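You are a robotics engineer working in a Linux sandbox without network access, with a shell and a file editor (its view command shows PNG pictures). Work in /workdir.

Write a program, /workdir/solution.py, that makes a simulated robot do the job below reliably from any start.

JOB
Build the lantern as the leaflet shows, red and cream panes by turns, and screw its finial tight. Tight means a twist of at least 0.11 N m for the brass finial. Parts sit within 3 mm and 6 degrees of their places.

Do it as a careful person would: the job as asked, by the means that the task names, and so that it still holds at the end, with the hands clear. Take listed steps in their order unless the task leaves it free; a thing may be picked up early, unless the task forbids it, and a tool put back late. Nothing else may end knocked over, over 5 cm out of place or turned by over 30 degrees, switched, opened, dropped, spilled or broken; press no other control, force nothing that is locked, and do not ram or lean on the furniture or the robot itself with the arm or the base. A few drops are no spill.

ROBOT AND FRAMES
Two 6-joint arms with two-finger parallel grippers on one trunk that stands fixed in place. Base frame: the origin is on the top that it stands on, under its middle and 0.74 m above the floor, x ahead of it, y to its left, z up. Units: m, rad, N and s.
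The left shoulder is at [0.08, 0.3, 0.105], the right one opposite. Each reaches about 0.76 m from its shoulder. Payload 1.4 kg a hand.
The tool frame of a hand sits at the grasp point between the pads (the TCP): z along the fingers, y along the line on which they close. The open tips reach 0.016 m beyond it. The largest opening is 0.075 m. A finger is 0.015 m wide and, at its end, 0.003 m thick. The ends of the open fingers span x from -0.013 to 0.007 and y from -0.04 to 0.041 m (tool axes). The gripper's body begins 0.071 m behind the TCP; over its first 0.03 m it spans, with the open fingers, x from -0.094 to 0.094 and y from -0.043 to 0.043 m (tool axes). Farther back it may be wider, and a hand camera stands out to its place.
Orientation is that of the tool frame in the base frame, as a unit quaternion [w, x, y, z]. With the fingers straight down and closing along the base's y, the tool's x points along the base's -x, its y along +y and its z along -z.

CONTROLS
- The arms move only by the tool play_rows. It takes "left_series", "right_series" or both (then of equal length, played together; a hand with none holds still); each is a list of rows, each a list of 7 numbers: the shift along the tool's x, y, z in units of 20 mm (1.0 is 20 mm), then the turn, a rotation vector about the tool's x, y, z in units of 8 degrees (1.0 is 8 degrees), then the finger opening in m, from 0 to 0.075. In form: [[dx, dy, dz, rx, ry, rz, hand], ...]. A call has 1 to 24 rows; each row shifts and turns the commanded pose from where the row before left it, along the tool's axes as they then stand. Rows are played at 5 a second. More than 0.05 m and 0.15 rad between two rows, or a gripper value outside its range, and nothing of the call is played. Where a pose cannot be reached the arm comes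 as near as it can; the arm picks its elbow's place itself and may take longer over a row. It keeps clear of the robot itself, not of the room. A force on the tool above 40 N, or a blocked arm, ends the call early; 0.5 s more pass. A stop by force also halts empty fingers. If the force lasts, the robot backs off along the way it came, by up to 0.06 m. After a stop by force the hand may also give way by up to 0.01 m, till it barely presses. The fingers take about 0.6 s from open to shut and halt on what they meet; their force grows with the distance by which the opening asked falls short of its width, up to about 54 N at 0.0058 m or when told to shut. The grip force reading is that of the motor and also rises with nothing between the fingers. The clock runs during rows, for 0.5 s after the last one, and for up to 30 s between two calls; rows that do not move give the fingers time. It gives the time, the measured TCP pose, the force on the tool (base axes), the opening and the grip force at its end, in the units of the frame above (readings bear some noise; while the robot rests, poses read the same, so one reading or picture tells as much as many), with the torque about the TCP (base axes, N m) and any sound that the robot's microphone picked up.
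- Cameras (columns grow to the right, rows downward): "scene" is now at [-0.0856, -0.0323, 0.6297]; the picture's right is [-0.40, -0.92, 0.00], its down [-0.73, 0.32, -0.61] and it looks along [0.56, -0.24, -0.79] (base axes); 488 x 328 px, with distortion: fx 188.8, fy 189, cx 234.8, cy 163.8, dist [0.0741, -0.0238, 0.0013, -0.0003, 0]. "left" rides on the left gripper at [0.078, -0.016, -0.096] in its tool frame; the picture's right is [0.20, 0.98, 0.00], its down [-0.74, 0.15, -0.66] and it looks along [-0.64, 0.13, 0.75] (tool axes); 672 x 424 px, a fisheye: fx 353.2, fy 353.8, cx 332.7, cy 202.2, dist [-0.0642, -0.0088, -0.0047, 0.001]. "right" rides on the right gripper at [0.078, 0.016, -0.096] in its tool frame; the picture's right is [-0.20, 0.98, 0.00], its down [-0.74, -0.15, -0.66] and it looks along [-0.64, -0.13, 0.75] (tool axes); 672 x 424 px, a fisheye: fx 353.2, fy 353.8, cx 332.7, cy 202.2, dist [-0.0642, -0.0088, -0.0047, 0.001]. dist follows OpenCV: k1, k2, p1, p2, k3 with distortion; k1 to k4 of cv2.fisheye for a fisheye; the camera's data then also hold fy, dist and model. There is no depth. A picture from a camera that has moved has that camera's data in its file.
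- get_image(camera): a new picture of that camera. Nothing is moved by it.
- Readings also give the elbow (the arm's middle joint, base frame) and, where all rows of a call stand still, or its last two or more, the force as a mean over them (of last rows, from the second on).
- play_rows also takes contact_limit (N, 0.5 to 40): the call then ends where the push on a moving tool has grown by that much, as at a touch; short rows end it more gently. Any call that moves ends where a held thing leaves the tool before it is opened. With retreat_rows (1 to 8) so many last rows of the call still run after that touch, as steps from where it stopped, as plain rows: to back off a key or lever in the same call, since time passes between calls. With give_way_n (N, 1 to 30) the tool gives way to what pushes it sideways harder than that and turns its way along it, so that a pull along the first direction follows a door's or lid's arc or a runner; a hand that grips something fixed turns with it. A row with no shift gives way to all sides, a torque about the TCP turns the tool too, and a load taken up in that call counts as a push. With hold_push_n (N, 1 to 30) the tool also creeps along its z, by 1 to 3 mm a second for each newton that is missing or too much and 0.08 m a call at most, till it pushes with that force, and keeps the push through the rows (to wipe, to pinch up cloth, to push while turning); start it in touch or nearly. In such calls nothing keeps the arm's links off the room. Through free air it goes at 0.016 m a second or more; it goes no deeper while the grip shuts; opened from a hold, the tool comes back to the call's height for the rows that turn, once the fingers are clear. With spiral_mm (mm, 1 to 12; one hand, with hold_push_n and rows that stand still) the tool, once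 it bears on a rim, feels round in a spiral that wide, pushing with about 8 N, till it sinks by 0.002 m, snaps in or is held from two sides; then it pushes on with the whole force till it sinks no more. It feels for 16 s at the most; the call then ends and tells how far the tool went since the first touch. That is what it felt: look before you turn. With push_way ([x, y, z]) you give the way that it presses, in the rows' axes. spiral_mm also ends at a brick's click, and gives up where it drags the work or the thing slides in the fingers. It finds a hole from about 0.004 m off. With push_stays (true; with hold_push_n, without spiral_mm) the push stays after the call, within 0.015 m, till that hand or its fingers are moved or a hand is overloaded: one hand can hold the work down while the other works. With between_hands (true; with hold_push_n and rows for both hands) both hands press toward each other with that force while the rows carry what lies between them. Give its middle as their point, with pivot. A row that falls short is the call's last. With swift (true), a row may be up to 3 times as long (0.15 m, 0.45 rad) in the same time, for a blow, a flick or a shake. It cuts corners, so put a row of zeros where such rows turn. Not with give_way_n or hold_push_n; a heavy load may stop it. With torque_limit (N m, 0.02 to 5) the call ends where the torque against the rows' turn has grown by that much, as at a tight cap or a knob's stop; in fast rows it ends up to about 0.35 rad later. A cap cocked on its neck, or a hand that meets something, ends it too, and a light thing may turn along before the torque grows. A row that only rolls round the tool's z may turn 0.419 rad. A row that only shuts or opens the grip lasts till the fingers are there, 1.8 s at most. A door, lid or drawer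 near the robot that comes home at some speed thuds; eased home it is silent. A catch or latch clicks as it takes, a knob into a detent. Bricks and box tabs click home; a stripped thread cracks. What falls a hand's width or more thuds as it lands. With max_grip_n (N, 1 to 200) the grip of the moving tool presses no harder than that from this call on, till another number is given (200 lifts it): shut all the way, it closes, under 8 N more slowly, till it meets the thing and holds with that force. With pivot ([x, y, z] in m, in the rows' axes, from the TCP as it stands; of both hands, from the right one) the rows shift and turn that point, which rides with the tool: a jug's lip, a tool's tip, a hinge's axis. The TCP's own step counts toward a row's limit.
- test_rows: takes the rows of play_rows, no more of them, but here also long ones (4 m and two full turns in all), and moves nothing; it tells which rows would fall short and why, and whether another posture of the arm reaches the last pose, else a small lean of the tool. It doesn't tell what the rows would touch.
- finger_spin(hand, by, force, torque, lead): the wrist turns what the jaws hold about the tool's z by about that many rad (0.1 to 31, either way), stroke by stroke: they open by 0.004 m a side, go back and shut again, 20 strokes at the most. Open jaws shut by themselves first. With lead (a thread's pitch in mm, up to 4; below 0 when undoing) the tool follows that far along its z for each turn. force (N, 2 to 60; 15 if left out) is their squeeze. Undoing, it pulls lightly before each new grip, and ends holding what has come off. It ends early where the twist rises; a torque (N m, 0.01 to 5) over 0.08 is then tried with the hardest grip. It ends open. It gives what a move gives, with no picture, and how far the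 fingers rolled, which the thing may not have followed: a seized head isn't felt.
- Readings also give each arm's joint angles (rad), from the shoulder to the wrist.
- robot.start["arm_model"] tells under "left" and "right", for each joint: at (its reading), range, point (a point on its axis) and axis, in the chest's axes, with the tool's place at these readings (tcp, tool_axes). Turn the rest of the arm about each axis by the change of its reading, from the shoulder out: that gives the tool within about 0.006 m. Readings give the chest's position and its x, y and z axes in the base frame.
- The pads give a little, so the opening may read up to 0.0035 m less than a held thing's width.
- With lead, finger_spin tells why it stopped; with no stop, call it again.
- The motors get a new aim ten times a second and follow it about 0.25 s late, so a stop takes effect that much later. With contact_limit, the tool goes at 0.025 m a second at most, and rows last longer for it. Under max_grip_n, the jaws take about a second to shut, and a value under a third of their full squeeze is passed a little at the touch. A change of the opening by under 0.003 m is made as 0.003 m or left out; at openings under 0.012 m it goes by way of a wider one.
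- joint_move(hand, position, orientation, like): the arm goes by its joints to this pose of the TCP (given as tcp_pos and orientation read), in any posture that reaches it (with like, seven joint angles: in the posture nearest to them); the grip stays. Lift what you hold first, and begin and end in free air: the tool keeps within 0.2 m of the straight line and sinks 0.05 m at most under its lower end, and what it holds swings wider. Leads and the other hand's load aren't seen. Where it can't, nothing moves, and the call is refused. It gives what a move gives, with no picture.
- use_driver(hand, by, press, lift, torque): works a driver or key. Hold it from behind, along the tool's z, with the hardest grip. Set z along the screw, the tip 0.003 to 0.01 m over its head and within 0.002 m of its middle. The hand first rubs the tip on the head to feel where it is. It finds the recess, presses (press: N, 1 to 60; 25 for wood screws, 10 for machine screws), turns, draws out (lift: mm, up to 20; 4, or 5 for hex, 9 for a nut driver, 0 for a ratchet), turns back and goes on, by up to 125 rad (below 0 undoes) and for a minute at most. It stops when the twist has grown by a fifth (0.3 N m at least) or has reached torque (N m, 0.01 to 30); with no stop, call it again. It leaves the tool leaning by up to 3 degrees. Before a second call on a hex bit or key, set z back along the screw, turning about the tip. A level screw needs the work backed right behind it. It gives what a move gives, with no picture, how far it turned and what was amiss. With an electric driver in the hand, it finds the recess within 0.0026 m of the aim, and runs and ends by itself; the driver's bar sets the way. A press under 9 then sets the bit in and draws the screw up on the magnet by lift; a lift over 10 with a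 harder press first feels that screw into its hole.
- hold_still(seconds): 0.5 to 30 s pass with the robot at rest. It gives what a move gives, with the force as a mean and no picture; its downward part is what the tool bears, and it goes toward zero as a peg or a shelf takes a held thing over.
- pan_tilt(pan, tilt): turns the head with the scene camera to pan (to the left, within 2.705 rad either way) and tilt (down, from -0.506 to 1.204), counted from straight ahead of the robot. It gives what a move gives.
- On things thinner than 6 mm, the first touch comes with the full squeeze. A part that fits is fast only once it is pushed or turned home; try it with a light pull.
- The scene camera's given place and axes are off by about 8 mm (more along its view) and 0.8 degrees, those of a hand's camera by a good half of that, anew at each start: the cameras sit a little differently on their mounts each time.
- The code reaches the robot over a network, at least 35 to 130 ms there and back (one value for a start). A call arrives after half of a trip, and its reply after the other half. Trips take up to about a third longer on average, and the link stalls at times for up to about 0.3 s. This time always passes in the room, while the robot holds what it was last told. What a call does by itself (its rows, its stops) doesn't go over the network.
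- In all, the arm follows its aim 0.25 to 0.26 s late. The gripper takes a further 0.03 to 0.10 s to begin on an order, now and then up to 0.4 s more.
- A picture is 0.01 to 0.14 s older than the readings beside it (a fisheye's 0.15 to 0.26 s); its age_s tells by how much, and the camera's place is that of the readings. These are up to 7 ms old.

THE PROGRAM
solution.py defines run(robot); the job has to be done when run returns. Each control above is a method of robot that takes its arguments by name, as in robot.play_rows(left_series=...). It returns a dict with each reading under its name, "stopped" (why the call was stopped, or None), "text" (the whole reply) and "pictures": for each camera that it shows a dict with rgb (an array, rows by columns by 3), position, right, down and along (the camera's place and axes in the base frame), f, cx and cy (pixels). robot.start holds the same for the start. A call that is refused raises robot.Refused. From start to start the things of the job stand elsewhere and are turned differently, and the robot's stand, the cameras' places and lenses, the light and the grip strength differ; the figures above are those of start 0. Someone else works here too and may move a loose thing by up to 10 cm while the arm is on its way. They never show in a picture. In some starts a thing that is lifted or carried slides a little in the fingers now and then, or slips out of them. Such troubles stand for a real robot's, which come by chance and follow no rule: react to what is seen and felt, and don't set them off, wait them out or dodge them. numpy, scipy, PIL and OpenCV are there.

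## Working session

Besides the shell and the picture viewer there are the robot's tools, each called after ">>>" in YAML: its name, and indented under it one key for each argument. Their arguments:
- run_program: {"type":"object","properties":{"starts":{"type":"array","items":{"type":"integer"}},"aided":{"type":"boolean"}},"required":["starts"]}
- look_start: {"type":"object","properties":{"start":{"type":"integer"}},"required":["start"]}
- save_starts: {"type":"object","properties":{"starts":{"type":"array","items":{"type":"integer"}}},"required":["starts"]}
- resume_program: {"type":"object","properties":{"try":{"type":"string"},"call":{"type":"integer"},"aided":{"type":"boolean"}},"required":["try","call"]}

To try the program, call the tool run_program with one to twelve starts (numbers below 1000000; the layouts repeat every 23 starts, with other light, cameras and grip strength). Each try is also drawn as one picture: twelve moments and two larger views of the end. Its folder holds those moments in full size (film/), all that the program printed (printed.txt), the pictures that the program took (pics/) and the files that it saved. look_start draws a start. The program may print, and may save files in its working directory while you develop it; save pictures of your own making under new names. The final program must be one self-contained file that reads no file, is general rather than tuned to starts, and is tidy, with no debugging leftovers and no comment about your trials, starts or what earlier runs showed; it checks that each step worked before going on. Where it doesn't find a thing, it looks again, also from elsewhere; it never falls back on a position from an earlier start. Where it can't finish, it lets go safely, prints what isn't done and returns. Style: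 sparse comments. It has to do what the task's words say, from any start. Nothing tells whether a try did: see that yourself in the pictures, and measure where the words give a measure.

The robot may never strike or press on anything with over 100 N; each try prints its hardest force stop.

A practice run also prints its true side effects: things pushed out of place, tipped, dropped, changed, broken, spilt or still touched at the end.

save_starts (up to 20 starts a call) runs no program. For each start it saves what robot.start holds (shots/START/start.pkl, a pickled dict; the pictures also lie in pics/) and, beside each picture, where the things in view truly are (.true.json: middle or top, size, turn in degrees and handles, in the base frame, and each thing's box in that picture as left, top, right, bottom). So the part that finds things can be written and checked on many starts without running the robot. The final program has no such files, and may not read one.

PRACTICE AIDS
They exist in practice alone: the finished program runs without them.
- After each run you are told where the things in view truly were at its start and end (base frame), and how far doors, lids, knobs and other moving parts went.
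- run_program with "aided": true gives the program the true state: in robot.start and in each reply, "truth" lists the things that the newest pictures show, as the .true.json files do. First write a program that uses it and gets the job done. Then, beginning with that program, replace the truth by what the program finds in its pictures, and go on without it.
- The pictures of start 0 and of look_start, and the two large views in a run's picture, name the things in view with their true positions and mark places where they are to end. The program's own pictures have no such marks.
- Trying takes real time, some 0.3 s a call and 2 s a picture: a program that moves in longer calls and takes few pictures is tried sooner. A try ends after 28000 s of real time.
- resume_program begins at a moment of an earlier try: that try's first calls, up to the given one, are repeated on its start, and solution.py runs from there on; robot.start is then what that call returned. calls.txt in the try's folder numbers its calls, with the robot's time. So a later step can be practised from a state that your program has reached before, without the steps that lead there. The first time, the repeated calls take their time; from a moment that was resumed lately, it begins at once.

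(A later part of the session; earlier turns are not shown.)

```bash
cd /workdir && cat src/e_find.py src/f_plan.py
```

```text
# ---------------------------------------------------------------- finding the parts

def spot_base(pic):
    """Finds the base by the wood inside its ring, in a picture whose pose may be degrees off."""
    eye, best = pic.pose[:3, 3], None
    _, _, stats, centres = cv2.connectedComponentsWithStats(
        ((pic.tint("wood") > 0.9) & (pic.blind == 0)).astype(np.uint8), connectivity=4)
    for centre, (_, _, w, h, area) in zip(centres[1:], stats[1:]):
        p = pic.on_level(centre, RING_TOP)
        size = max(w, h) / pic.f[0] * length(p - eye)
        if not 0.027 < size < 0.052 or area < 0.65 * w * h or min(w, h) < 12:
            continue
        poses = [flat(0, 0, yaw) @ pose(-Z * RING_TOP) for yaw in np.arange(0, 60, 3) * DEG]
        poses = [shifted(t, eye + (p - eye) * k) for k in np.arange(0.85, 1.16, 0.025) for t in poses]
        scores = np.concatenate([sweep(pic, BASE, poses[k::20], 3.0) for k in range(20)])
        k = int(scores.argmax())
        guess = poses[k % 13 * 20 + k // 13]
        f = fit(pic, BASE, guess, [0.012] * 3 + [0.06] * 3, (8, 6, 5, 4, 3, 3, 2, 2, 1.5))
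        if f.seen > 150 and f.match > 0.6 and (best is None or f.match > best.match):
            best = f
    return best


def same_turn(t, like, period=60 * DEG):
    """The pose of a symmetric part, numbered the way that is nearest to another."""
    d = heading((inv(like) @ t)[:3, 0])
    return t @ flat(0, 0, wrap(d, period) - d)


def camera_on_hand(side, pics):
    """The camera's pose in the tool's axes, as the fingers in pictures of the open hand show it."""
    views = []
    for pic in pics:
        view = copy.copy(pic)
        view.pose, view.blind = CAMERA[side], np.zeros_like(pic.blind)
        views.append(view)
    model = make_fingers(pics[0].width)
    steps = np.arange(-15, 15.1, 1.5) * MM
    poses = [pose(CAMERA[side][:3, :3] @ (a, b, c)) for a in steps for b in steps for c in (-0.01, 0, 0.01)]
    start = poses[int(sum(sweep(v, model, poses, 3.0, around=np.eye(4)) for v in views).argmax())]
    f = fit(views, model, np.eye(4), [0.006] * 3 + [0.012] * 3, (8, 6, 5, 4, 3, 2, 2), start=start)
    return [inv(f.pose) @ CAMERA[side]] if f.match > 0.4 else []


class TableMap:
    """What pictures say about the materials at each place over the table."""
    STEP, LOW, SIZE = 0.003, np.array([-0.08, -0.8]), (260, 370)

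    def __init__(self, pics):
        self.pics, self.levels = pics, {}
        self.grid = np.stack(np.meshgrid(*map(np.arange, self.SIZE), indexing="ij"), -1) * self.STEP + self.LOW

    def level(self, tint, z):
        if (tint, z) not in self.levels:
            points = np.dstack([self.grid, np.full(self.SIZE, z)]).astype(np.float32)
            total, weight = np.zeros(self.SIZE), np.full(self.SIZE, 0.5)
            for pic in self.pics:
                uv = pic.project(points)
                w = pic.usable(uv) / (((points - pic.pose[:3, 3]) ** 2).sum(-1) + 0.02)
                total += w * pic.sample(uv, pic.tint(tint))
                weight += w
            self.levels[tint, z] = (total / weight).astype(np.float32)
        return self.levels[tint, z]

    def mean(self, image, offsets):
        """At each place, the image's mean over points that lie so far from it."""
        cells = np.rint(np.asarray(offsets)[:, :2] / self.STEP).astype(int)
        reach = np.abs(cells).max()
        kernel = np.zeros((2 * reach + 1,) * 2, np.float32)
        np.add.at(kernel, tuple((cells + reach).T), 1 / len(cells))
        return cv2.filter2D(image, -1, kernel, borderType=cv2.BORDER_CONSTANT)

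    def spot(self, tint, z, inner, outer):
        image = self.level(tint, z)
        return self.mean(image, hoops(0, inner)) - self.mean(image, hoops(outer, outer + 0.012))

    def peaks(self, score, count, spacing, taken=(), least=0.1):
        score = np.where(np.linalg.norm(self.grid - shoulder("right")[:2], axis=-1) < 0.6, score, -1)
        for place, radius in taken:
            score[np.linalg.norm(self.grid - place[:2], axis=-1) < radius] = -1
        for _ in range(count):
            cell = np.unravel_index(score.argmax(), score.shape)
            if score[cell] < least:
                return
            yield self.grid[cell], cell
            score[np.linalg.norm(self.grid - self.grid[cell], axis=-1) < spacing] = -1

    def pattern(self, layers, count):
        """The best flat poses for (image, points, weight) layers that are the same after a half turn."""
        yaws = np.arange(-90, 90, 3) * DEG
        scores = np.array([sum(w * self.mean(image, points @ rot(Z * yaw)[:2, :2].T) for image, points, w in layers)
                           for yaw in yaws])
        return [flat(*p, yaws[scores[(slice(None),) + cell].argmax()])
                for p, cell in self.peaks(scores.max(0), count, 0.02)]


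def hoops(inner, outer):
    return np.array([r * bearing(a)[:2] for r in np.linspace(inner, outer, 5)
                     for a in np.linspace(0, 2 * np.pi, 1 + int(r / 0.0006), endpoint=False)])


def clearest(pics, model, t, others, count):
    merit = [len(outline(p, model, t, others)) / (0.15 + length(p.pose[:3, 3] - t[:3, 3])) for p in pics]
    return [pics[k] for k in np.argsort(merit)[::-1][:count] if merit[k] > 0]


def confirm(pics, model, guesses, spread, others=(), least=40, views=3, reach=2):
    """Fits a model in the clearest pictures, each from the best of some guesses; the best fit comes first."""
    found, steps = [], np.arange(-reach, reach + 1) * 0.0027
    shifts = np.array([pose((x, y, 0)) for x in steps for y in steps])
    for pic in clearest(pics, model, guesses[0], others, views):
        scores = [sweep(pic, model, shifts @ t, 2.5, others) for t in guesses]
        k, n = np.unravel_index(np.argmax(scores), np.shape(scores))
        f = fit(pic, model, shifts[n] @ guesses[k], spread, (5, 4, 3, 3, 2, 2, 1.5), others)
        if f.seen >= least:
            found.append((pic, f))
    return sorted(found, key=lambda s: -s[1].match * min(1.0, s[1].seen / (2.0 * least)))


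def best_of(candidates, enough, least, views=2):
    """The first candidate that surely fits, or else the one that fits best."""
    best, most = None, least
    for found in candidates:
        merit = np.mean([f.match for _, f in found[:views]] + [least] * (len(found) < views))
        if found and merit > most:
            best, most = found[0][1].pose, merit
        if most > enough:
            break
    return best


ON_TABLE = np.r_[8 * MM, 8 * MM, 2 * MM, 0.5 * DEG, 0.5 * DEG, 5 * DEG]
ON_ITS_SIDE = np.r_[2 * MM, 8 * MM, 8 * MM, 12 * DEG, 1.5 * DEG, 1 * DEG]


def find_hexagon(table, model, others, taken):
    score = table.spot("wood", 0.02, 0.072, 0.105)
    return best_of((confirm(table.pics, model, [flat(*p, yaw * DEG) for yaw in range(0, 60, 4)], ON_TABLE, others, 100)
                    for p, _ in table.peaks(score, 6, 0.015, taken, 0.3)), 0.72, 0.55)


def find_candle(table, others, taken):
    score = table.spot("white", CANDLE_TOP, 0.017, 0.026) + table.spot("brass", 0.054, 0.004, 0.01)
    return best_of((confirm(table.pics, CANDLE, [flat(*p)], ON_TABLE, others, 35, reach=3)
                    for p, _ in table.peaks(score, 8, 0.02, taken)), 0.75, 0.55)


def lying(place, yaw, radius, middle):
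    """The pose of a round part on its side; its x points down."""
    return flat(*place[:2], yaw, radius) @ pose(r=rot(Y * 90 * DEG)) @ pose(-Z * middle)


def find_finial(table, others, taken):
    def poses(p):
        yield [lying(p, yaw * DEG, FINIAL_R, 0.014) for yaw in range(0, 360, 15)], ON_ITS_SIDE
        yield [flat(*p)], ON_TABLE

    score = table.spot("brass", 0.013, 0.009, 0.027)
    return best_of((confirm(table.pics, FINIAL, guesses, spread, others, 22, reach=5)
                    for p, _ in table.peaks(score, 10, 0.025, taken) for guesses, spread in poses(p)), 0.8, 0.62)


def find_post_rack(table):
    wood = sum(table.level("wood", z) for z in (0.06, 0.09, 0.12)) / 3
    layers = [(wood, np.vstack([t[:2, 3] + hoops(inner, outer) for t in POST_PLACES]), weight)
              for inner, outer, weight in ((0, 0.004, 1), (0.014, 0.022, -1))]
    return best_of((confirm(table.pics, POST_RACK, [t], ON_TABLE, (), 100) for t in table.pattern(layers, 4)), 0.6, 0.4)


def find_pane_rack(table):
    def bars(dx, ys):
        return np.array([t[:2, 3] + (x, y) for t in PANE_PLACES for x in dx for y in ys])

    across = np.linspace(-0.024, 0.024, 17)
    wood, top = sum(table.level("wood", z) for z in (0.06, 0.09, 0.12)) / 3, table.level("wood", 0.132)
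    layers = [(wood, bars([0], [-0.024, 0.024]), 1), (top, bars([0], across), 1),
              (top, bars([-0.02, 0.02], across), -1), (wood, bars([0], [-0.038, 0.038]), -1)]
    guesses = [t @ pose(X * dx) for t in table.pattern(layers, 1) for dx in (0, -0.045, 0.045)]
    return best_of((confirm(table.pics, PANE_RACK, [t], ON_TABLE, (), 100, 5) for t in guesses), 1.0, 0.3, 5)


def redness(pics, t, others):
    """How much of a pane's silk looks red."""
    shares = []
    for pic in pics:
        eye = apply(inv(t), pic.pose[:3, 3])
        points = apply(t, [[np.sign(eye[0]) * PANE[0] / 2, y, z] for y in (-0.012, 0, 0.012)
                           for z in np.linspace(0.03, 0.12, 10)])
        uv = pic.project(points)
        ok = pic.usable(uv) & ~hidden(points, pic.pose[:3, 3], others, 0.004)
        if abs(eye[0]) > 0.2 * length(eye - 0.1 * Z):
            shares += list(pic.sample(uv, pic.tint("red"))[ok])
    return float(np.mean(shares)) if len(shares) > 5 else np.nan


# ---------------------------------------------------------------- keeping clear

@functools.lru_cache(64)
def hand_balls(opening):
    """Balls (x, y, z, radius) that outline the hand, in the tool's axes."""
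    rows = []
    for s in (-1, 1):
        c = finger_corners(opening, s)
        for i in range(len(c)):
            count = 2 + int((FINGER_BACK - FINGER[i, 1]) / 0.014)
            rows += [strung(c[i, 0], c[i, 2], count), strung(c[i, 1], c[i, 3], count)]
            if i:
                rows += [strung(c[i - 1, k], c[i, k], n)[1:-1] for k, n in enumerate((3, 3, 6, 3))]
    rows += [strung((-0.084, y, -0.074), (0.002, y, -0.074), 5, 0.012) for y in np.linspace(-0.04, 0.04, 5)]
    rows += [strung((-0.01, 0, -0.1), (0.07, 0.016, -0.1), 5, 0.007), [[0.083, 0.016, -0.1, 0.019]],
             strung((-0.044, 0, -0.11), (-0.044, 0, -0.17), 3, 0.038)]
    return np.vstack(rows)


def beside(balls, a, b):
    """The least distance of balls from a line between two points."""
    t = np.clip((balls[:, :3] - a) @ (b - a) / length(b - a) ** 2, 0, 1)
    return float((np.linalg.norm(balls[:, :3] - a - np.outer(t, b - a), axis=1) - balls[:, 3]).min())


class Room:
    """Convex solids on the table, and what the hand carries."""

    def __init__(self, arm, solids, load=None, opening=None):
        solids = [np.array([[0, 0, 1.0, 0]])] + list(solids)
        self.arm, self.stand, self.planes = arm, arm.stand(), np.vstack(solids).astype(np.float32)
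        self.firsts = np.cumsum([0] + [len(s) for s in solids[:-1]])
        self.balls = hand_balls(round(arm.opening if opening is None else opening, 3)) * [1, SIGN[arm.side], 1, 1]
        if load is not None:
            self.balls = np.vstack([self.balls, load])

    def gaps(self, balls, table=True):
        d = self.planes[:, :3] @ balls[:, :3].T.astype(np.float32) - self.planes[:, 3:]
        return np.maximum.reduceat(d, self.firsts)[0 if table else 1:].min(0) - balls[:, 3]

    def clearance(self, q):
        t, p, _ = chain(self.arm.side, self.arm.links(q))
        hand = moved_balls(self.balls, self.stand @ t)
        p = apply(self.stand, p)
        limbs = [strung(p[1], p[2], 8, 0.034)[2:], strung(p[2], p[3], 8, 0.036), strung(p[3], p[4], 3, 0.04)]
        own = min(beside(hand, p[1], p[2]), beside(hand, p[0] * [1, 1, 0], p[0] + 0.02 * Z)) - 0.046
        return min(float(self.gaps(np.vstack([hand] + limbs)).min()), own)

    def route(self, start, goal, margin=0.018):
        """Motor angles that lead from start to goal, or None."""
        ends = [(q, min(self.clearance(q), margin) - 0.002) for q in (start, goal)]

        def free(a, b):
            t, span = 0.0, apart(a, b)
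            while t < 1:
                q = a + (b - a) * t
                spare = self.clearance(q) - min([margin] + [c + 0.12 * apart(q, e) for e, c in ends])
                if spare < 0:
                    return False
                t += max(spare, 0.008) / (span + 1e-9)
            return True

        if free(start, goal):
            return [goal]
        rng = np.random.default_rng(0)
        trees = [[(start, None)], [(goal, None)]]
        for n in range(1200):
            q = self.sample(rng, start, goal, n)
            if q is None:
                continue
            joined = []
            for tree in trees:
                near = sorted(tree, key=lambda node: apart(node[0], q))[:3]
                parent = next((node for node in near if free(node[0], q)), None)
                if parent is not None:
                    tree.append((q, parent))
                    joined.append(tree[-1])
            if len(joined) == 2:
                return shortened(lineage(joined[0])[::-1] + lineage(joined[1])[1:], free)[1:]
        return None

    def sample(self, rng, start, goal, n):
        t = self.arm.tool_at(start + (goal - start) * np.clip(rng.uniform(-0.4, 1.4), 0, 1))
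        wide = min(1.0, 0.3 + n / 100)
        p = t[:3, 3] + wide * np.r_[rng.normal(0, 0.07, 2), rng.uniform(-0.02, 0.2)]
        t = pose(p, rot(bearing(bearing_from(self.arm.side, p) - 90 * DEG) * rng.uniform(-5, 45) * DEG * wide)
                 @ rot(Z * rng.normal(0, 0.6 * wide)) @ t[:3, :3])
        q, room = self.arm.motors(t)
        return q if room > 0.02 and self.clearance(q) > 0.004 else None


def apart(a, b):
    """At most how far any point of the hand moves between two sets of motor angles."""
    return length((a - b) * [0.5, 0.5, 0.5, 0.4, 0.35, 0.15])


def lineage(node):
    return [node[0]] + (lineage(node[1]) if node[1] is not None else [])


def shortened(path, free):
    for _ in range(2):
        path = [q for a, b in zip(path, path[1:]) for q in (a, (a + b) / 2)] + path[-1:]
        out, i = [path[0]], 0
        while i < len(path) - 1:
            i = next((k for k in range(len(path) - 1, i + 1, -1) if free(path[i], path[k])), i + 1)
            out.append(path[i])
        path = out
    return path


def views_of(arm, point, distances):
    """Tool poses from which the camera sees a point in the open part of its picture."""
    around = bearing_from(arm.side, point)
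    ray = arm.mount()[:3, :3] @ unit([0, -0.22, 1])
    for yaw, tilt, out, distance in itertools.product(range(-100, 101, 20), (-20, -5, 10, 25), (0, 10, 20), distances):
        r = rot(bearing(around - 90 * DEG) * out * DEG) @ hand_axes(around + yaw * DEG, tilt * DEG)
        yield pose(point - r @ (arm.mount()[:3, 3] + ray * distance), r)
```

```bash
cd /workdir && cat src/g_work.py src/h_hand.py
```

```text
# ---------------------------------------------------------------- the workplace

class Part:
    """A loose part with its pose, or one that sits on a host."""

    def __init__(self, name, model, t=None):
        self.name, self.model = name, model
        self.leave(t)

    def leave(self, t, host=None):
        self.place, self.host = t, host

    @property
    def pose(self):
        return placed(self.place, self.host)

    def solids(self):
        return [moved_solid(s, self.pose) for s in self.model.solids]


class Lost(Trouble):
    """A part is not where it was."""

    def __init__(self, part):
        super().__init__(f"the {part.name} is not where it was")
        self.part = part


def placed(t, host):
    return t if host is None else host.pose @ t


def level(t):
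    return flat(t[0, 3], t[1, 3], heading(t[:3, 0]))


def found(t, name):
    if t is None:
        raise Trouble(f"the {name} is not to be seen")
    return t


def reaching(side, radius, around, z, yaw=0, tilt=0, out=0):
    """A tool pose by its radius and bearing from the shoulder; angles in degrees."""
    p = shoulder(side) * [1, 1, 0] + bearing(around * DEG) * radius + z * Z
    return pose(p, rot(bearing((around - 90) * DEG) * out * DEG) @ hand_axes((around + yaw) * DEG, tilt * DEG))


SURVEY = ([(0.15, a, 0.195, 0, 14) for a in (-50, -15, 20, 55)]
          + [(0.25, a, 0.205, -80, 0, 15) for a in (55, 20, -15)] + [(0.25, a, 0.205, 80, 0, 15) for a in (-15, -50, -85)]
          + [(0.36, a, 0.205, 80, 0, 20) for a in (-50, -20, 15)])
ROUGH = np.r_[[6 * MM] * 3, [1.2 * DEG] * 3]
WIDE = (8, 6, 5, 4, 3, 2, 2, 1.5)


class Workplace:
    """Knows where everything is, and moves a hand among it."""

    def __init__(self, robot):
        self.arm, self.other = Arm(robot, "right"), Arm(robot, "left")
        self.base, self.roof = Part("base", BASE), Part("roof", ROOF)
        self.candle, self.finial = Part("candle", CANDLE), Part("finial", FINIAL)
        self.parts, self.posts, self.panes, self.fixed = [], [], [], []
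        self.held = self.in_hand = None
        self.offsets = itertools.cycle((0, 12, -12, 6, -6))

    def solids(self, *without):
        return self.fixed + self.other.bulk() + [s for p in self.parts if p not in without
                                                 and self.held not in (p, p.host or p) for s in p.solids()]

    def built(self):
        return [p for p in self.parts if self.base in (p, p.host)]

    def lantern(self):
        """A model of the base with what is built on it."""
        m = Model().include(BASE, np.eye(4))
        for part in self.parts:
            if part.host is self.base and part.name in ("post", "roof"):
                m.include(part.model, part.place)
            elif part.host is self.base:
                m.solids += [moved_solid(s, part.place) for s in part.model.solids]
        return m

    def covers(self, pic, *without):
        """The solids that may hide something in a picture."""
        carried = self.held is not None and self.held not in without
        return self.solids(*without) + ([moved_solid(s, pic.tool @ self.in_hand) for s in self.held.model.solids]
                                        if carried else [])

    def room(self, *without, opening=None):
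        load = None if self.held is None else moved_balls(self.held.model.balls, self.in_hand)
        return Room(self.arm, self.solids(*without), load, opening)

    def travel(self, tool):
        goal, spare = self.arm.motors(tool)
        room = self.room()
        path = spare > -0.005 and (room.route(self.arm.q, goal, 0.018 + self.arm.doubt) or room.route(self.arm.q, goal, 0.009))
        if not path:
            raise Trouble("no free way for the hand")
        if not self.arm.follow([q for q in path for _ in range(2)][:-1]):
            raise Trouble("the hand was stopped on its way")

    def open_to(self, opening):
        """Sets the empty fingers, once nothing stands in their way."""
        rooms = [self.room(opening=o) for o in np.linspace(self.arm.opening, opening, 4)]
        for _ in range(5):
            if min(room.clearance(self.arm.q) for room in rooms) < min(0.005, rooms[0].clearance(self.arm.q)) - MM:
                self.arm.slide(eased(self.arm, shifted(self.arm.tool, Z * 0.015)), rest=0)
        self.arm.opening = opening

    def viewpoints(self, point, count, distances, without):
        """Free tool poses that show a point from different sides."""
        room, others, options, chosen = self.room(), self.solids(*without), [], []
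        for t in views_of(self.arm, point, distances):
            q, spare = self.arm.motors(t)
            eye = (t @ self.arm.mount())[:3, 3]
            if spare > 0.03 and room.clearance(q) > 0.02 and not hidden(point[None], eye, others, 0.004)[0]:
                options.append((t, q, unit(eye - point)))
        while options and len(chosen) < count:
            best = max(options, key=lambda o: min([length(o[2] - c[2]) for c in chosen] + [9])
                       - 0.1 * apart(o[1], self.arm.q))
            chosen.append(best)
            options = [o for o in options if length(o[2] - best[2]) > 0.15]
        return [t for t, _, _ in sorted(chosen, key=lambda c: c[1][5])]

    def pictures_of(self, point, count, distances=(0.16, 0.2), without=()):
        pics = []
        for t in self.viewpoints(point, count, distances, without):
            self.travel(t)
            pics.append(self.arm.picture())
        return pics

    def rise(self):
        """Takes both hands up from where they start, and the left one aside."""
        for arm in (self.other, self.arm):
            p = arm.tool[:3, 3]
            around = bearing_from(arm.side, p) / DEG
            arm.slide(reaching(arm.side, radius_from(arm.side, p) - 0.02, around, 0.165, 0, 8), rest=0)
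            aside = 40 if arm.side == "left" else around
            arm.follow([arm.motors(reaching(arm.side, 0.24, aside, 0.225, 0, 19))[0]], rest=0)

    def look_round(self):
        """Pictures of the whole table from above, each time from other places."""
        pics, offset = [], next(self.offsets)
        for radius, around, *rest in SURVEY:
            tool = reaching("right", radius, around + offset, *rest)
            q = self.arm.motors(tool)[0]
            if not self.fixed:
                self.arm.follow([q])
            elif self.room().clearance(q) > 0.012:
                self.travel(tool)
            else:
                continue
            pics.append(self.arm.picture(18 if self.arm.doubt else 6))
            if self.held is not None:
                blind_out(pics[-1], moved_balls(self.held.model.balls, pics[-1].tool @ self.in_hand))
        return pics

    def sightings(self, pics, part, others=()):
        fits = [(p, fit(p, part.model, part.pose, ROUGH, WIDE, others)) for p in pics]
        return [(p, f) for p, f in fits if f.seen > 120 and f.match > 0.6]

    def survey(self):
        """Finds all parts, and learns the arm's errors from how base and roof look from different sides."""
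        arm, pics = self.arm, self.look_round()
        fingers = camera_on_hand("right", pics[:6])
        if fingers:
            arm.errors[MOUNT] = gap(CAMERA["right"], fingers[0])

        def adjust(*sightings):
            found(sightings[0] or None, "base")
            places = calibrate(arm, [seen for seen in sightings if seen], fingers)
            for part, t in zip((self.base, self.roof), places):
                part.leave(t)
            for p in pics:
                arm.place(p)

        for pic in pics:
            arm.place(pic, 8)
        base, loose = self.base, [self.roof, self.candle, self.finial]
        adjust([(p, f) for p in pics for f in [spot_base(p)] if f])
        adjust(self.sightings(pics, base))
        table = TableMap(pics)
        self.list_racks(table, [base])
        for part in loose:
            part.leave(found(self.seek(part, table), part.name))
            self.parts.append(part)
        pics += self.pictures_of(apply(base.pose, 0.025 * Z), 5, (0.19,), [base])
        if fit(pics[-1], BASE, base.pose, ROUGH, WIDE, self.solids(base)).match < 0.45:
            raise Lost(base)
        for _ in range(2):
            adjust(*(self.sightings(pics, p, self.solids(p)) for p in (base, self.roof)))
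        self.list_racks(TableMap(pics), [base] + loose)

    def list_racks(self, table, loose):
        posts, panes = level(found(find_post_rack(table), "post rack")), level(found(find_pane_rack(table), "pane rack"))
        self.posts = sorted((Part("post", POST, posts @ t) for t in POST_PLACES), key=lambda p: p.pose[:2, 3] @ (0.3, 1))
        self.panes = sorted((Part("pane", RED, panes @ t) for t in PANE_PLACES), key=lambda p: p.pose[0, 3])
        self.parts = loose + self.posts + self.panes
        self.fixed = [moved_solid(POST_RACK.solids[-1], posts), moved_solid(PANE_RACK.solids[-1], panes),
                      box_solid((0, -1, -0.1), (0.3, 1, 0.5), pose(X * (self.panes[-1].pose[0, 3] + 0.062), rot(Y * 15 * DEG))),
                      box_solid((0.12, posts[1, 3] + 0.1, 0), (1, 1, 0.07)),
                      box_solid((-0.075, -0.045, 0), (0.015, 0.045, 0.7))]
        reds = np.array([redness(table.pics, p.pose, self.solids(p)) for p in self.panes])
        if np.isnan(reds).any() or np.sort(reds)[3] - np.sort(reds)[2] < 0.15:
            raise Trouble("red and cream panes can't be told apart")
        for k in np.argsort(reds)[:3]:
            self.panes[k].model = CREAM

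    def seek(self, part, table):
        """Searches the table for a part."""
        near = [p for p in (self.base, self.roof) if p is not part and p is not self.held and p in self.parts]
        if part is self.base:
            taken = [(p.pose[:3, 3], 0.14) for p in near if p.host is None]
            t = find_hexagon(table, self.lantern(), self.solids(*self.built()), taken)
            return t if t is None else same_turn(t, part.pose)
        others = self.solids(part)
        if part is self.roof:
            return find_hexagon(table, ROOF, others, [(self.base.pose[:3, 3], 0.14)])
        if part is self.candle:
            return find_candle(table, others, [])
        if part is self.finial:
            return find_finial(table, others, [(self.base.pose[:3, 3], 0.09)])
        return None

    def locate(self, part, table, places):
        """Looks for a part at the (pose, host) places where it may well be, and then all over the table."""
        model, own = (self.lantern(), self.built()) if part is self.base else (part.model, [part])
        for t, host in places:
            seen = best_of([confirm(table.pics, model, [placed(t, host)], ROUGH / 3, self.solids(*own), 20)], 1.0, 0.5)
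            if seen is not None:
                return part.leave(seen if host is None else t, host)
        part.leave(found(self.seek(part, table), part.name))


# ---------------------------------------------------------------- picking and placing

def spin(a):
    return flat(0, 0, a * DEG)


def hold(height, tilt, back=0.0, yaw=0.0):
    """A tool pose in a part's axes; angles in degrees."""
    return spin(yaw) @ pose((-back, 0, height), hand_axes(0, tilt * DEG))


class Grasp:
    """How a sort of part is gripped and seated.

    holds are (cost, tool pose) choices, makeshifts those that only serve to put the part down another way,
    spins the turns that leave it the same, depth how far it goes into its seat, and play how far off it
    may land there, across the fingers and along them.
    """

    def __init__(self, holds, spins, width, opening, force, depth, play, spread, weight=0.0, makeshifts=()):
        self.holds, self.makeshifts, self.spins = holds, makeshifts, [spin(a) for a in spins]
        self.width, self.opening, self.force = width, opening, force
        self.depth, self.play, self.spread, self.weight = depth, np.array(play), spread, weight


ROUND = range(0, 360, 15)
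GRASPS = {
    "base": Grasp([(abs(t - 4) / 20, hold(0.0378, t)) for t in (-4, 4, 12)], ROUND,
                  0.0462, 0.062, 40, 0.012, (0, 0), ON_TABLE, 5.0),
    "candle": Grasp([(abs(t - 8) / 20, hold(0.04, t)) for t in (-8, 0, 8, 16, 24)], ROUND,
                    0.038, 0.06, 20, 0.009, (1.2 * MM, 1.2 * MM), ON_TABLE),
    "post": Grasp([(abs(t - 10) / 20, hold(0.133, t)) for t in (2, 6, 10, 14, 18, 22, 26)], ROUND,
                  0.0126, 0.032, 45, 0.012, (1.6 * MM, 1.6 * MM), np.r_[3 * MM, 3 * MM, MM, DEG, DEG, DEG]),
    "pane": Grasp([(abs(t - 10) / 20 + 30 * (0.122 - h), hold(h, t, 0.004, 90))
                   for t in (0, 5, 10, 15, 20, 25) for h in (0.122, 0.116)], (0, 180),
                  0.005, 0.032, 50, 0.012, (0.6 * MM, 1.1 * MM), np.r_[3 * MM, 3 * MM, MM, 0.3 * DEG, 2 * DEG, 1.5 * DEG],
                  makeshifts=[(10 * (0.11 - h), hold(h, t, 0.004, 90)) for t in (10, 20) for h in (0.106, 0.096, 0.086)]),
    "roof": Grasp([(abs(t - 20) / 20, hold(0.056, t, 0, yaw)) for t in (14, 20, 26, 32) for yaw in (0, 15, 30, 45)],
                  range(0, 360, 60), 0.0296, 0.05, 50, 0.012, (1.5 * MM, 1.5 * MM), ON_TABLE, 2.0),
    "finial": Grasp([(abs(t - 52) / 20, hold(0.017, t, 0.008)) for t in (34, 40, 46, 52, 58, 64)], ROUND,
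                    0.0248, 0.048, 30, 0.0035, (0.9 * MM, 0.9 * MM), ON_ITS_SIDE,
                    makeshifts=[(0, hold(0.014, 90, 0.008) @ spin(roll)) for roll in (0, 180)]),
}


def squeezed(in_hand, by_faces):
    """A part's pose in the tool's axes, once the pads have centred it."""
    x, _, z = in_hand[:3, :3].T
    t = turned(in_hand, swing(x, Y * np.sign(x[1])) if by_faces else swing(z, z * [1, 0, 1]), np.zeros(3))
    return shifted(t, -Y * t[1, 3])


def between_pads(in_hand, wobble):
    """The covariance of a held part's pose; it slides and turns mostly in the pads' plane."""
    root = spread_at(np.eye(4), [1.5 * MM, 0.6 * MM, 1.5 * MM, wobble, DEG, wobble], in_hand)
    return root @ root.T


class Search:
    """Where a seat may lie from where it was seen, given the taps that missed it."""
    STEP = 0.2 * MM

    def __init__(self, play):
        steps = np.arange(-30, 31) * self.STEP
        self.grid, self.play = np.stack(np.meshgrid(steps, steps, indexing="ij"), -1), play
        far = ((self.grid / [0.7 * MM, 1.2 * MM]) ** 2).sum(-1)
        self.odds = np.exp(-far / 2) + 0.05 * np.exp(-far / 12)

    def hits(self, at):
        return 0.85 * np.exp(-0.7 * (((self.grid - at) / self.play) ** 2).sum(-1) ** 2)

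    def missed(self, at):
        self.odds *= 1 - self.hits(at)

    def best(self):
        merit = cv2.filter2D(self.odds, -1, self.hits(0.0), borderType=cv2.BORDER_CONSTANT)
        return self.grid[np.unravel_index(merit.argmax(), merit.shape)]


def eased(arm, tool):
    """The tool pose, leaned as little as the joints need to get there."""
    axis = bearing(bearing_from(arm.side, tool[:3, 3]) - 90 * DEG)
    leaned = [turned(tool, axis * a * DEG, tool[:3, 3]) for a in (0, 2, -2, 4, -4, 6, -6, 8, 10, 12, 14, 16)]
    return next((t for t in leaned if arm.motors(t)[1] > 0.02), tool)


def way_out(arm, tool):
    return [eased(arm, shifted(tool, Z * h)) for h in (0.012, 0.024, 0.036)]


def strain(room, tools):
    """How near tool poses come to the arm's limits and to other things; infinite where they fail."""
    solved = [room.arm.motors(t) for t in tools]
    spare = min(s for _, s in solved)
    if spare < 0.005:
        return np.inf
    clear = min(room.clearance(q) for q, _ in solved)
    if clear < 0.0015:
        return np.inf
    q = solved[0][0]
    return (max(0.0, 0.05 / spare - 0.5) + max(0.0, 0.008 / clear - 0.7) + 0.1 * abs(q[5])
            + 2 * max(0.0, 62 * DEG - q[2]))


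def easiest(options, strain_of):
    """Of (cost, option) pairs, the least sum of cost and strain, and its option."""
    best = (np.inf, None)
    for cost, option in sorted(options, key=lambda o: o[0]):
        if cost >= best[0]:
            break
        best = min(best, (cost + strain_of(option), option), key=lambda b: b[0])
    return best


def effort(room, shut, tool, depth):
    """The strain of coming to a part with open fingers, and of lifting it out of its fit with shut ones."""
    near = strain(room, [tool, shifted(tool, Z * (depth + 0.005))])
    return near if np.isinf(near) else near + 0.5 * (strain(room, way_out(room.arm, tool)) + strain(shut, [tool]))
```

```bash
cd /workdir && cat src/i_build.py
```

```text
NEARBY = np.r_[2 * MM, 2 * MM, 1.2 * MM, 0.3 * DEG, 0.3 * DEG, 0.6 * DEG]
SWAY = np.r_[2 * MM, 2 * MM, MM, 0.4 * DEG, 0.4 * DEG, 1.5 * DEG]
SLID = np.r_[4 * MM, 0.3 * MM, 5 * MM, 0.1 * DEG, 6 * DEG, 0.1 * DEG]
ORIGIN = np.zeros(3)


class Hand(Workplace):
    """Takes parts and seats them."""

    def __init__(self, robot):
        super().__init__(robot)
        self.berths = {"post": [], "pane": []}

    def best_spin(self, part, t, g):
        """The least effort of holding a part at a pose, and the turn of it that gives this."""
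        grasp = GRASPS[part.name]
        room, shut = (Room(self.arm, self.solids(part), None, o) for o in (grasp.opening, grasp.width))
        return easiest([(0, s) for s in grasp.spins], lambda s: effort(room, shut, t @ s @ g, grasp.depth))

    def hold_for(self, part, target, holds=None, start=None):
        """The least effort of bringing a part to a target, and the hold that gives it."""
        def both_ends(g):
            cost = self.best_spin(part, part.pose if start is None else start, g)[0]
            return cost if np.isinf(cost) else cost + self.best_spin(part, target, g)[0]

        return easiest(GRASPS[part.name].holds if holds is None else holds, both_ends)

    def best_hold(self, part, target, holds=None):
        g = self.hold_for(part, target, holds)[1]
        if g is None:
            raise Trouble(f"the hand can't get at the {part.name}")
        return self.best_spin(part, part.pose, g)[1] @ g

    def see(self, part):
        """Looks at a part once more, or at the lantern that it sits in."""
        pic = self.arm.picture()
        if part.host is self.base:
            return self.see_lantern(pic)
        f = fit(pic, part.model, part.pose, GRASPS[part.name].spread, WIDE, self.covers(pic, part))
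        if f.match < 0.4:
            raise Lost(part)
        part.leave(f.pose)

    def see_lantern(self, pic):
        f = fit(pic, self.lantern(), level(self.base.pose), NEARBY, WIDE, self.covers(pic, *self.built()))
        if f.seen > 40 and f.match < 0.45:
            raise Lost(self.base)
        if f.seen > 40:
            self.base.leave(f.pose)

    def see_roof(self, pic):
        f = fit(pic, ROOF, self.roof.pose, SWAY, WIDE, self.covers(pic, *self.built()))
        if f.seen < 40 or f.match < 0.45:
            raise Lost(self.roof)
        self.roof.leave(inv(self.base.pose) @ f.pose, self.base)

    def see_host(self, host, pic):
        if host is self.roof:
            self.see_roof(pic)
        elif host is self.base:
            self.see_lantern(pic)

    def see_held(self, pic, least=0.0):
        """Finds how the part lies in the fingers; a change under least doesn't count."""
        part, t = self.held, pic.tool @ self.in_hand
        others = self.solids() + [s for p in self.parts if p.host is part for s in p.solids()]
        f = fit(pic, part.model, t, between_pads(self.in_hand, 0.03 * DEG), WIDE, others)
        f = fit(pic, part.model, t, between_pads(self.in_hand, 0.2 * DEG), (1.5, 1.5), others, f.pose)
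        if f.seen > 20 and f.match < 0.6:
            slid = hunt(pic, part.model, t, pic.tool, SLID, others, 1000)
            f = slid if slid.match > f.match + 0.2 else f
        if f.seen > 20 and f.match > 0.4 and length(gap(t, f.pose)[:3]) > least:
            self.in_hand = inv(pic.tool) @ f.pose

    def check_grip(self):
        if self.held is not None and self.arm.width < 0.002:
            part, self.held, self.arm.load = self.held, None, 0.0
            raise Lost(part)

    def approach(self, part, g):
        """Brings the open fingers round a part."""
        arm = self.arm
        self.open_to(GRASPS[part.name].opening)
        self.travel(way_out(arm, part.pose @ g)[-1])
        self.see(part)
        arm.sync()
        way_in = way_out(arm, part.pose @ g)[1::-1] + [shifted(part.pose @ g, Z * 0.001)]
        if not arm.follow([arm.motors(t)[0] for t in way_in], pace=0.25, rest=0):
            raise Lost(part)
        arm.steer(ORIGIN, (part.pose @ g)[:3, 3], [MM, 1.2 * MM, 1.5 * MM])

    def take(self, part, g):
        arm, grasp = self.arm, GRASPS[part.name]
        self.approach(part, g)
        arm.play([], rest=2)
        self.see(part)
        if abs(arm.grip(0, max_grip_n=grasp.force, rest=6) - grasp.width) > 0.003:
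            arm.grip(grasp.opening)
            raise Lost(part)
        self.held, self.in_hand = part, squeezed(inv(arm.tool) @ part.pose, part.name == "pane")
        if part.name in self.berths and lean(part.pose) < 10 * DEG:
            self.berths[part.name].append(shifted(level(part.pose), Z * part.pose[2, 3]))
        arm.load = grasp.weight
        arm.slide(shifted(arm.tool, Z * (grasp.depth + 0.006)), step=0.004, pace=0.15)
        self.check_grip()
        if part.name != "pane":
            self.see_held(arm.picture())

    def let_go(self, t, host=None):
        arm, grasp = self.arm, GRASPS[self.held.name]
        arm.load = 0.0
        arm.relax()
        arm.grip(grasp.width + 0.004, rest=6)
        if self.held.name == "pane":
            # A pane that still rocks would fall against the side of its slot.
            arm.play([], rest=14)
            arm.grip(0.013, rest=5)
            arm.grip(0.017, rest=4)
        arm.grip(grasp.opening - 0.004, rest=2)
        self.held.leave(t, host)
        self.held = None
        self.lift_hand()

    def lift_hand(self):
        self.arm.follow([self.arm.motors(t)[0] for t in way_out(self.arm, self.arm.tool)], pace=0.3)

    def set_down(self, t):
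        """Puts what the hand holds on the table, or in its rack."""
        arm = self.arm
        if self.held.name in self.berths:
            return self.put(t, None)
        self.travel(shifted(t @ inv(self.in_hand), Z * 0.018))
        self.check_grip()
        arm.slide(shifted(t @ inv(self.in_hand), Z * 0.002), step=0.004, pace=0.15, rest=0)
        arm.lower(self.in_hand[:3, 3], t[2, 3] - 0.006)
        self.let_go(arm.tool @ self.in_hand)

    def put(self, seat, host):
        """Brings what the hand holds to its seat on a host, and taps until it sinks in."""
        arm, part, grasp = self.arm, self.held, GRASPS[self.held.name]
        turn = self.best_spin(part, placed(seat, host), inv(self.in_hand))[1]
        if turn is None:
            if host is not None:
                self.set_down(part.pose)
            raise Trouble(f"the {part.name} lies awry in the fingers")
        seat = seat @ turn

        def over(height, aside=ORIGIN):
            return shifted(placed(seat, host) @ inv(self.in_hand), Z * height + aside)

        def look():
            pic = arm.picture()
            if part is not self.roof:
                self.see_host(host, pic)
            self.see_held(pic, (4 if part.name == "pane" else 1.5) * MM)

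        outside = 0.006 * Z
        if part.name == "pane" and host is not None:
            outwards = unit(host.pose[:3, :3] @ seat[:3, 3] * [1, 1, 0])
            outside = outwards * (0.026 - 0.008 * outwards @ over(0)[:3, 1])
        self.travel(eased(arm, over(grasp.depth + 0.005, outside)))
        self.check_grip()
        look()
        arm.sync()
        search, across = Search(grasp.play), unit(over(0)[:3, 1] * [1, 1, 0])
        axes = np.array([across, np.cross(Z, across)])

        def rim():
            return placed(seat, host)[:3, 3] + Z * grasp.depth

        def foot():
            return apply(arm.tool, self.in_hand[:3, 3]) - rim()

        def aim(aside):
            goal = rim() + aside + 0.0035 * arm.arc(rim())
            return arm.steer(self.in_hand[:3, 3], goal, np.r_[grasp.play / 2, 1.6 * MM])

        for tap in range(24):
            aside = search.best() @ axes
            arm.slide(over(grasp.depth + 0.004, aside), pace=0.15, rest=0)
            if part is self.roof:
                arm.settle(over(grasp.depth + 0.0035, aside))
            if tap % 6 == 0:
                aim(aside)
                arm.play([], rest=2)
                look()
            self.check_grip()
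            if not aim(aside):
                search.missed(axes @ aside)
                arm.sync()
                continue
            here = foot()
            if arm.lower(self.in_hand[:3, 3], rim()[2] - min(0.005, 0.6 * grasp.depth)) and length(foot()[:2]) < 0.007:
                break
            search.missed(axes @ (here - arm.arc(rim()) * here[2]))
        else:
            raise Trouble(f"the {part.name} doesn't go in")
        self.check_grip()
        if part is not self.finial:
            arm.slide(over(-0.001, foot() * [1, 1, 0]), step=0.002, pace=0.08, rest=0)
            arm.lower(self.in_hand[:3, 3], rim()[2] - grasp.depth - 0.003)
        self.let_go(seat, host)
        self.see_host(host, arm.picture())

    def stations(self, part):
        """(cost, pose) choices of free places where a part may be put down to be taken anew."""
        now, room = part.pose[:3, 3], Room(self.arm, self.solids(part))
        if part.name in self.berths:
            return [(0, t) for t in self.berths[part.name]
                    if all(length(p.pose[:2, 3] - t[:2, 3]) > 0.012 for p in self.parts if p.name == part.name)]
        options = []
        for radius, around, yaw in itertools.product(np.arange(0.2, 0.38, 0.03), range(-80, 40, 8), (-80, 80)):
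            p = shoulder("right") + radius * bearing(around * DEG)
            t = lying(p, (around + yaw) * DEG, FINIAL_R, 0.014) if part is self.finial else flat(*p[:2])
            if room.gaps(moved_balls(part.model.balls, t), table=False).min() > 0.03:
                options.append((20 * length((p - now)[:2]), t))
        return options

    def fetch(self, part, target):
        """Takes a part so that it can be brought to a target; it may have to be put down another way first."""
        if np.isinf(self.hold_for(part, target)[0]):
            holds = GRASPS[part.name].makeshifts
            station = easiest(self.stations(part),
                              lambda t: self.hold_for(part, t, holds)[0] + self.hold_for(part, target, start=t)[0])[1]
            if station is None:
                raise Trouble(f"the hand can't get at the {part.name}")
            self.take(part, self.best_hold(part, station, holds))
            self.set_down(station)
        self.take(part, self.best_hold(part, target))


class Builder(Hand):
    def handy_place(self):
        """A free place for the base at which the hand reaches all its seats with ease."""
        now, options = level(self.base.pose), []
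        room = Room(self.arm, self.solids(self.base, self.candle))
        for radius, around in itertools.product(np.arange(0.23, 0.305, 0.01), np.arange(-40, 50, 2) * DEG):
            t = same_turn(flat(*(shoulder("right") + radius * bearing(around))[:2], around), now)
            clear = room.gaps(moved_balls(BASE.balls, t), table=False).min()
            options.append((abs(radius - 0.27) + 0.1 * length(gap(now, t)[:3]) + 3 * max(0.0, 0.03 - clear)
                            + max(0.0, 0.22 - length(gap(t, self.roof.pose)[:2])), t))
        return min(options, key=lambda o: o[0])[1]

    def draw_base_near(self):
        target = self.handy_place()
        d = gap(level(self.base.pose), target)
        if self.held is None and (length(d[:3]) > 0.015 or abs(d[5]) > 6 * DEG):
            self.take(self.base, self.best_hold(self.base, target))
        if self.held is self.base:
            self.set_down(target)
            self.base.leave(level(self.base.pose))
            self.see(self.base)

    def install(self, part, seat):
        if self.held not in (None, part):
            self.set_down(self.held.pose)
        if part is self.roof and self.held is None:
            g = self.best_hold(part, self.base.pose @ seat)
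            self.open_to(OPEN)
            self.travel(shifted(self.base.pose @ seat @ self.best_spin(part, self.base.pose @ seat, g)[1] @ g, Z * 0.016))
            self.see_lantern(self.arm.picture())
        if self.held is None:
            self.fetch(part, self.base.pose @ seat)
        self.put(seat, self.base)

    def fill(self, parts, seats):
        """Puts those of some like parts that are still loose into the seats that are still empty, far ones first."""
        for seat in sorted(seats, key=lambda t: -radius_from("right", (self.base.pose @ t)[:3, 3])):
            if not any(p.host is self.base and length(gap(p.place, seat)[:3]) < 0.01 for p in parts):
                self.install(min((p for p in parts if p.host is None), key=lambda p: p is not self.held), seat)

    def slants(self):
        """How far each pane leans in its slot."""
        self.open_to(OPEN)
        angles = np.arange(-4.5, 4.6, 0.5) * DEG
        scores = np.zeros((len(self.panes), len(angles)))
        for pic in self.pictures_of(apply(self.base.pose, 0.11 * Z), 5, (0.17, 0.2), self.built()):
            self.see_lantern(pic)
            for row, pane in zip(scores, self.panes):
                others = self.solids(pane)
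                row += (len(outline(pic, pane.model, pane.pose, others))
                        * sweep(pic, pane.model, [pane.pose @ pose(r=rot(Y * a)) for a in angles], 2.0, others))
        return angles[scores.argmax(1)]

    def straighten_panes(self):
        for _ in range(3):
            leaning = [pane for pane, slant in zip(self.panes, self.slants()) if abs(slant) > 2.2 * DEG]
            if not leaning:
                return
            for pane in leaning:
                self.approach(pane, self.best_hold(pane, pane.pose))
                self.arm.grip(0, max_grip_n=10, rest=8)
                self.held = pane
                self.let_go(pane.place, self.base)

    def build_frame(self):
        self.fill([self.candle], [pose(Z * FLOOR)])
        if not any(p.host is self.base for p in self.posts) and self.held in (None, self.base):
            self.draw_base_near()
        self.fill(self.posts, [socket_place(k) for k in range(6)])
        for model, first in ((RED, 0), (CREAM, 1)):
            self.fill([p for p in self.panes if p.model is model], [slot_place(k) for k in range(first, 6, 2)])
        if self.roof.host is None and self.held is None:
            self.straighten_panes()
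        self.fill([self.roof], [pose(Z * ROOF_Z)])
```

```bash
cd /workdir && cat src/j_finial.py src/k_job.py src/z_run.py
```

```text
# ---------------------------------------------------------------- the finial

EAVE = BASE_R * np.cos(30 * DEG)
UNKNOWN_ARM = np.r_[[18 * MM] * 3, [4 * DEG] * 3]
PINCHES = [spin(side) @ pose((EAVE + 0.008, 0, 0.015), hand_axes(np.pi, 90 * DEG)) @ spin(roll)
           for side in range(30, 360, 60) for roll in (-90, 90)]
TURNING = hold(0.02, 44, 0.005)
THREAD, TIGHT = 0.0065, 0.21


def backed(tool, back, aside=0.0):
    return tool @ pose((aside, 0, -back))


class Fitter(Builder):
    def __init__(self, robot):
        super().__init__(robot)
        self.steadied = self.tight = False

    @contextlib.contextmanager
    def left_hand(self):
        self.arm, self.other = self.other, self.arm
        try:
            yield self.arm
        finally:
            self.arm, self.other = self.other, self.arm

    def steady_roof(self):
        """The frame sways, so the left hand holds the roof by its eave while the finial is turned."""
        self.open_to(OPEN)
        self.travel(reaching("right", 0.25, bearing_from("right", self.base.pose[:3, 3]) / DEG - 55, 0.2, 0, 15))
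        with self.left_hand() as arm:
            room = Room(arm, self.solids(), None, 0.024)
            pinch = easiest([(0, self.roof.pose @ g) for g in PINCHES], lambda t: strain(room, [t, backed(t, 0.11, 0.02)]))[1]
            if pinch is None:
                raise Trouble("the left hand can't get at the roof")
            self.learn_left_arm(pinch)
            self.open_to(0.024)
            arm.sync()
            for back in (0.02, 0.0, -0.003):
                arm.slide(backed(pinch, back), step=0.004, pace=0.15, rest=0)
                arm.settle(backed(pinch, back))
                arm.play([], rest=2)
                f = fit(arm.picture(), self.lantern(), self.base.pose, NEARBY, WIDE)
                arm.origin = self.base.pose @ inv(f.pose) @ arm.origin
                if back > 0:
                    continue
                self.steadied = 0.002 < arm.grip(0, max_grip_n=50, rest=6) < 0.008
                if self.steadied:
                    return
                arm.grip(0.024)
        raise Trouble("the left hand gets no hold of the roof")

    def learn_left_arm(self, pinch):
        """Learns the left arm's errors from how the lantern looks on the way to it."""
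        arm = self.arm
        arm.grip(OPEN)
        pics, seen = [arm.picture(18)], []
        for back, aside in ((0.11, 0.02), (0.08, 0.02), (0.03, 0.0)):
            self.travel(backed(pinch, back, aside))
            pic = arm.picture(10)
            f = hunt(pic, self.lantern(), self.base.pose, pic.pose, UNKNOWN_ARM / (3 if seen else 1))
            if f.seen < 120 or f.match < 0.42:
                raise Lost(self.base)
            pics, seen = pics + [pic], seen + [(pic, f)]
            place, = calibrate(arm, [seen], camera_on_hand("left", pics))
            arm.origin = level(self.base.pose) @ inv(place) @ arm.origin

    def withdraw_left(self):
        with self.left_hand() as arm:
            if self.steadied:
                arm.relax()
                arm.grip(0.009, rest=6)
                arm.grip(0.022, rest=2)
                self.steadied = False
            if arm.tool[2, 2] > -0.5:
                arm.slide(backed(arm.tool, 0.05), step=0.005, pace=0.2, rest=0)
                self.travel(reaching("left", 0.24, 10, 0.225, 0, 19))

    def see_finial(self):
        """How far the finial stands above the hub."""
        pic = self.arm.picture()
        self.see_roof(pic)
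        f = fit(pic, FINIAL, self.finial.pose, np.r_[0.5 * MM, 0.5 * MM, 2 * MM, [0.3 * DEG] * 3], WIDE)
        if f.match > 0.35:
            self.finial.leave(pose(Z * max(HUB_TOP, (inv(self.roof.pose) @ f.pose)[2, 3])), self.roof)
        return self.finial.place[2, 3] - HUB_TOP

    def round_finial(self, yaw):
        p = apply(self.base.pose, Z * (ROOF_Z + 0.001 + self.finial.place[2, 3]))
        return flat(p[0], p[1], bearing_from("right", p) + yaw * DEG, p[2]) @ TURNING

    def swing_to(self, yaw, **options):
        now = wrap(heading(self.arm.tool[:3, 2]) - heading(self.round_finial(0)[:3, 2])) / DEG
        yaws = np.linspace(now, yaw, 2 + int(abs(yaw - now) / 4.5))[1:]
        return self.arm.follow([self.arm.motors(self.round_finial(y))[0] for y in yaws], rest=0, **options)

    def stroke(self, start, end, pace):
        """Turns the finial by one swing of the wrist; true where the twist stops it."""
        arm = self.arm
        self.swing_to(start)
        arm.steer(ORIGIN, self.round_finial(start)[:3, 3], [MM, 1.5 * MM, 1.5 * MM])
        held = abs(arm.grip(0, max_grip_n=28, rest=5) - 2 * FINIAL_R) < 0.004
        stopped = held and not self.swing_to(end, pace=pace, torque_limit=TIGHT) and "torque" in (arm.reply["stopped"] or "")
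        arm.relax()
        arm.grip(0.042, rest=3)
        if not held:
            raise Lost(self.finial)
        return stopped

    def screw_finial(self):
        self.open_to(0.042)
        self.travel(self.round_finial(30))
        stops = 0
        for n in range(48):
            if stops or n % 4 == 0:
                self.arm.sync()
                left = self.see_finial()
            if stops and left > 0.001:
                self.stroke(-40, 52, 0.5)
                stops = 0
            stops = stops + 1 if self.stroke(54, -42, 1.0 if left > 0.0018 else 0.5) else 0
            if stops == 2:
                self.tight = True
                return self.lift_hand()
        raise Trouble("the finial doesn't come tight")

    def fit_finial(self):
        seat = pose(Z * (HUB_TOP + THREAD))
        if not self.steadied:
            self.steady_roof()
        if self.finial.host is None:
            if self.held is None:
                self.fetch(self.finial, self.roof.pose @ seat)
            self.put(seat, self.roof)
        self.screw_finial()


# ---------------------------------------------------------------- the whole job

class Job(Fitter):
    def __init__(self, robot):
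        super().__init__(robot)
        self.mishaps = (Trouble, robot.Refused)
        self.surveyed, self.strays = False, []

    def regain(self):
        """After a mishap, lifts the hand and looks where the loose parts are now."""
        self.arm.sync()
        self.check_grip()
        self.lift_hand()
        if not self.steadied:
            self.withdraw_left()
        if not self.surveyed:
            return
        if self.held is None:
            self.open_to(OPEN)
        table = TableMap(self.look_round())
        self.check_grip()
        loose = [p for p in (self.base, self.roof, self.candle, self.finial) if p.host is None]
        for part in loose + [p for p in self.strays if p not in loose]:
            if part is not self.held:
                self.locate(part, table, [(part.place, part.host)])
        self.strays = []

    def work(self):
        """Takes the job up wherever it stands."""
        if not self.surveyed:
            self.survey()
            self.surveyed = True
        self.build_frame()
        self.fit_finial()

    def persevere(self, tries=14):
        for attempt in range(tries):
            try:
                if attempt:
                    self.regain()
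                return self.work()
            except self.mishaps as mishap:
                print(f"Setback: {mishap}.")
                if isinstance(mishap, Lost):
                    self.strays.append(mishap.part)

    def stand_down(self):
        """Puts down what is still held, and takes both hands away."""
        with contextlib.suppress(*self.mishaps):
            self.check_grip()
            if self.held is not None:
                self.set_down(self.held.pose)
        with contextlib.suppress(*self.mishaps):
            if self.held is not None:
                self.arm.lower(ORIGIN, 0.02)
                self.let_go(self.arm.tool @ self.in_hand)
        with contextlib.suppress(*self.mishaps):
            self.withdraw_left()
        with contextlib.suppress(*self.mishaps):
            if self.surveyed:
                self.travel(reaching("right", 0.22, bearing_from("right", self.base.pose[:3, 3]) / DEG - 60, 0.22, 0, 19))

    def report(self):
        loose = collections.Counter(p.name for p in self.parts if p.host is None and p is not self.base)
        if self.tight:
            print("The lantern is built and its finial is tight.")
        elif self.surveyed:
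            print("Not done:", *(f"{count} x {name} not fitted," for name, count in loose.items()), "finial not tight.")
        else:
            print("Not done: the parts were not all found, so nothing is built.")


def run(robot):
    job = Job(robot)
    job.rise()
    job.persevere()
    job.stand_down()
    job.report()
```

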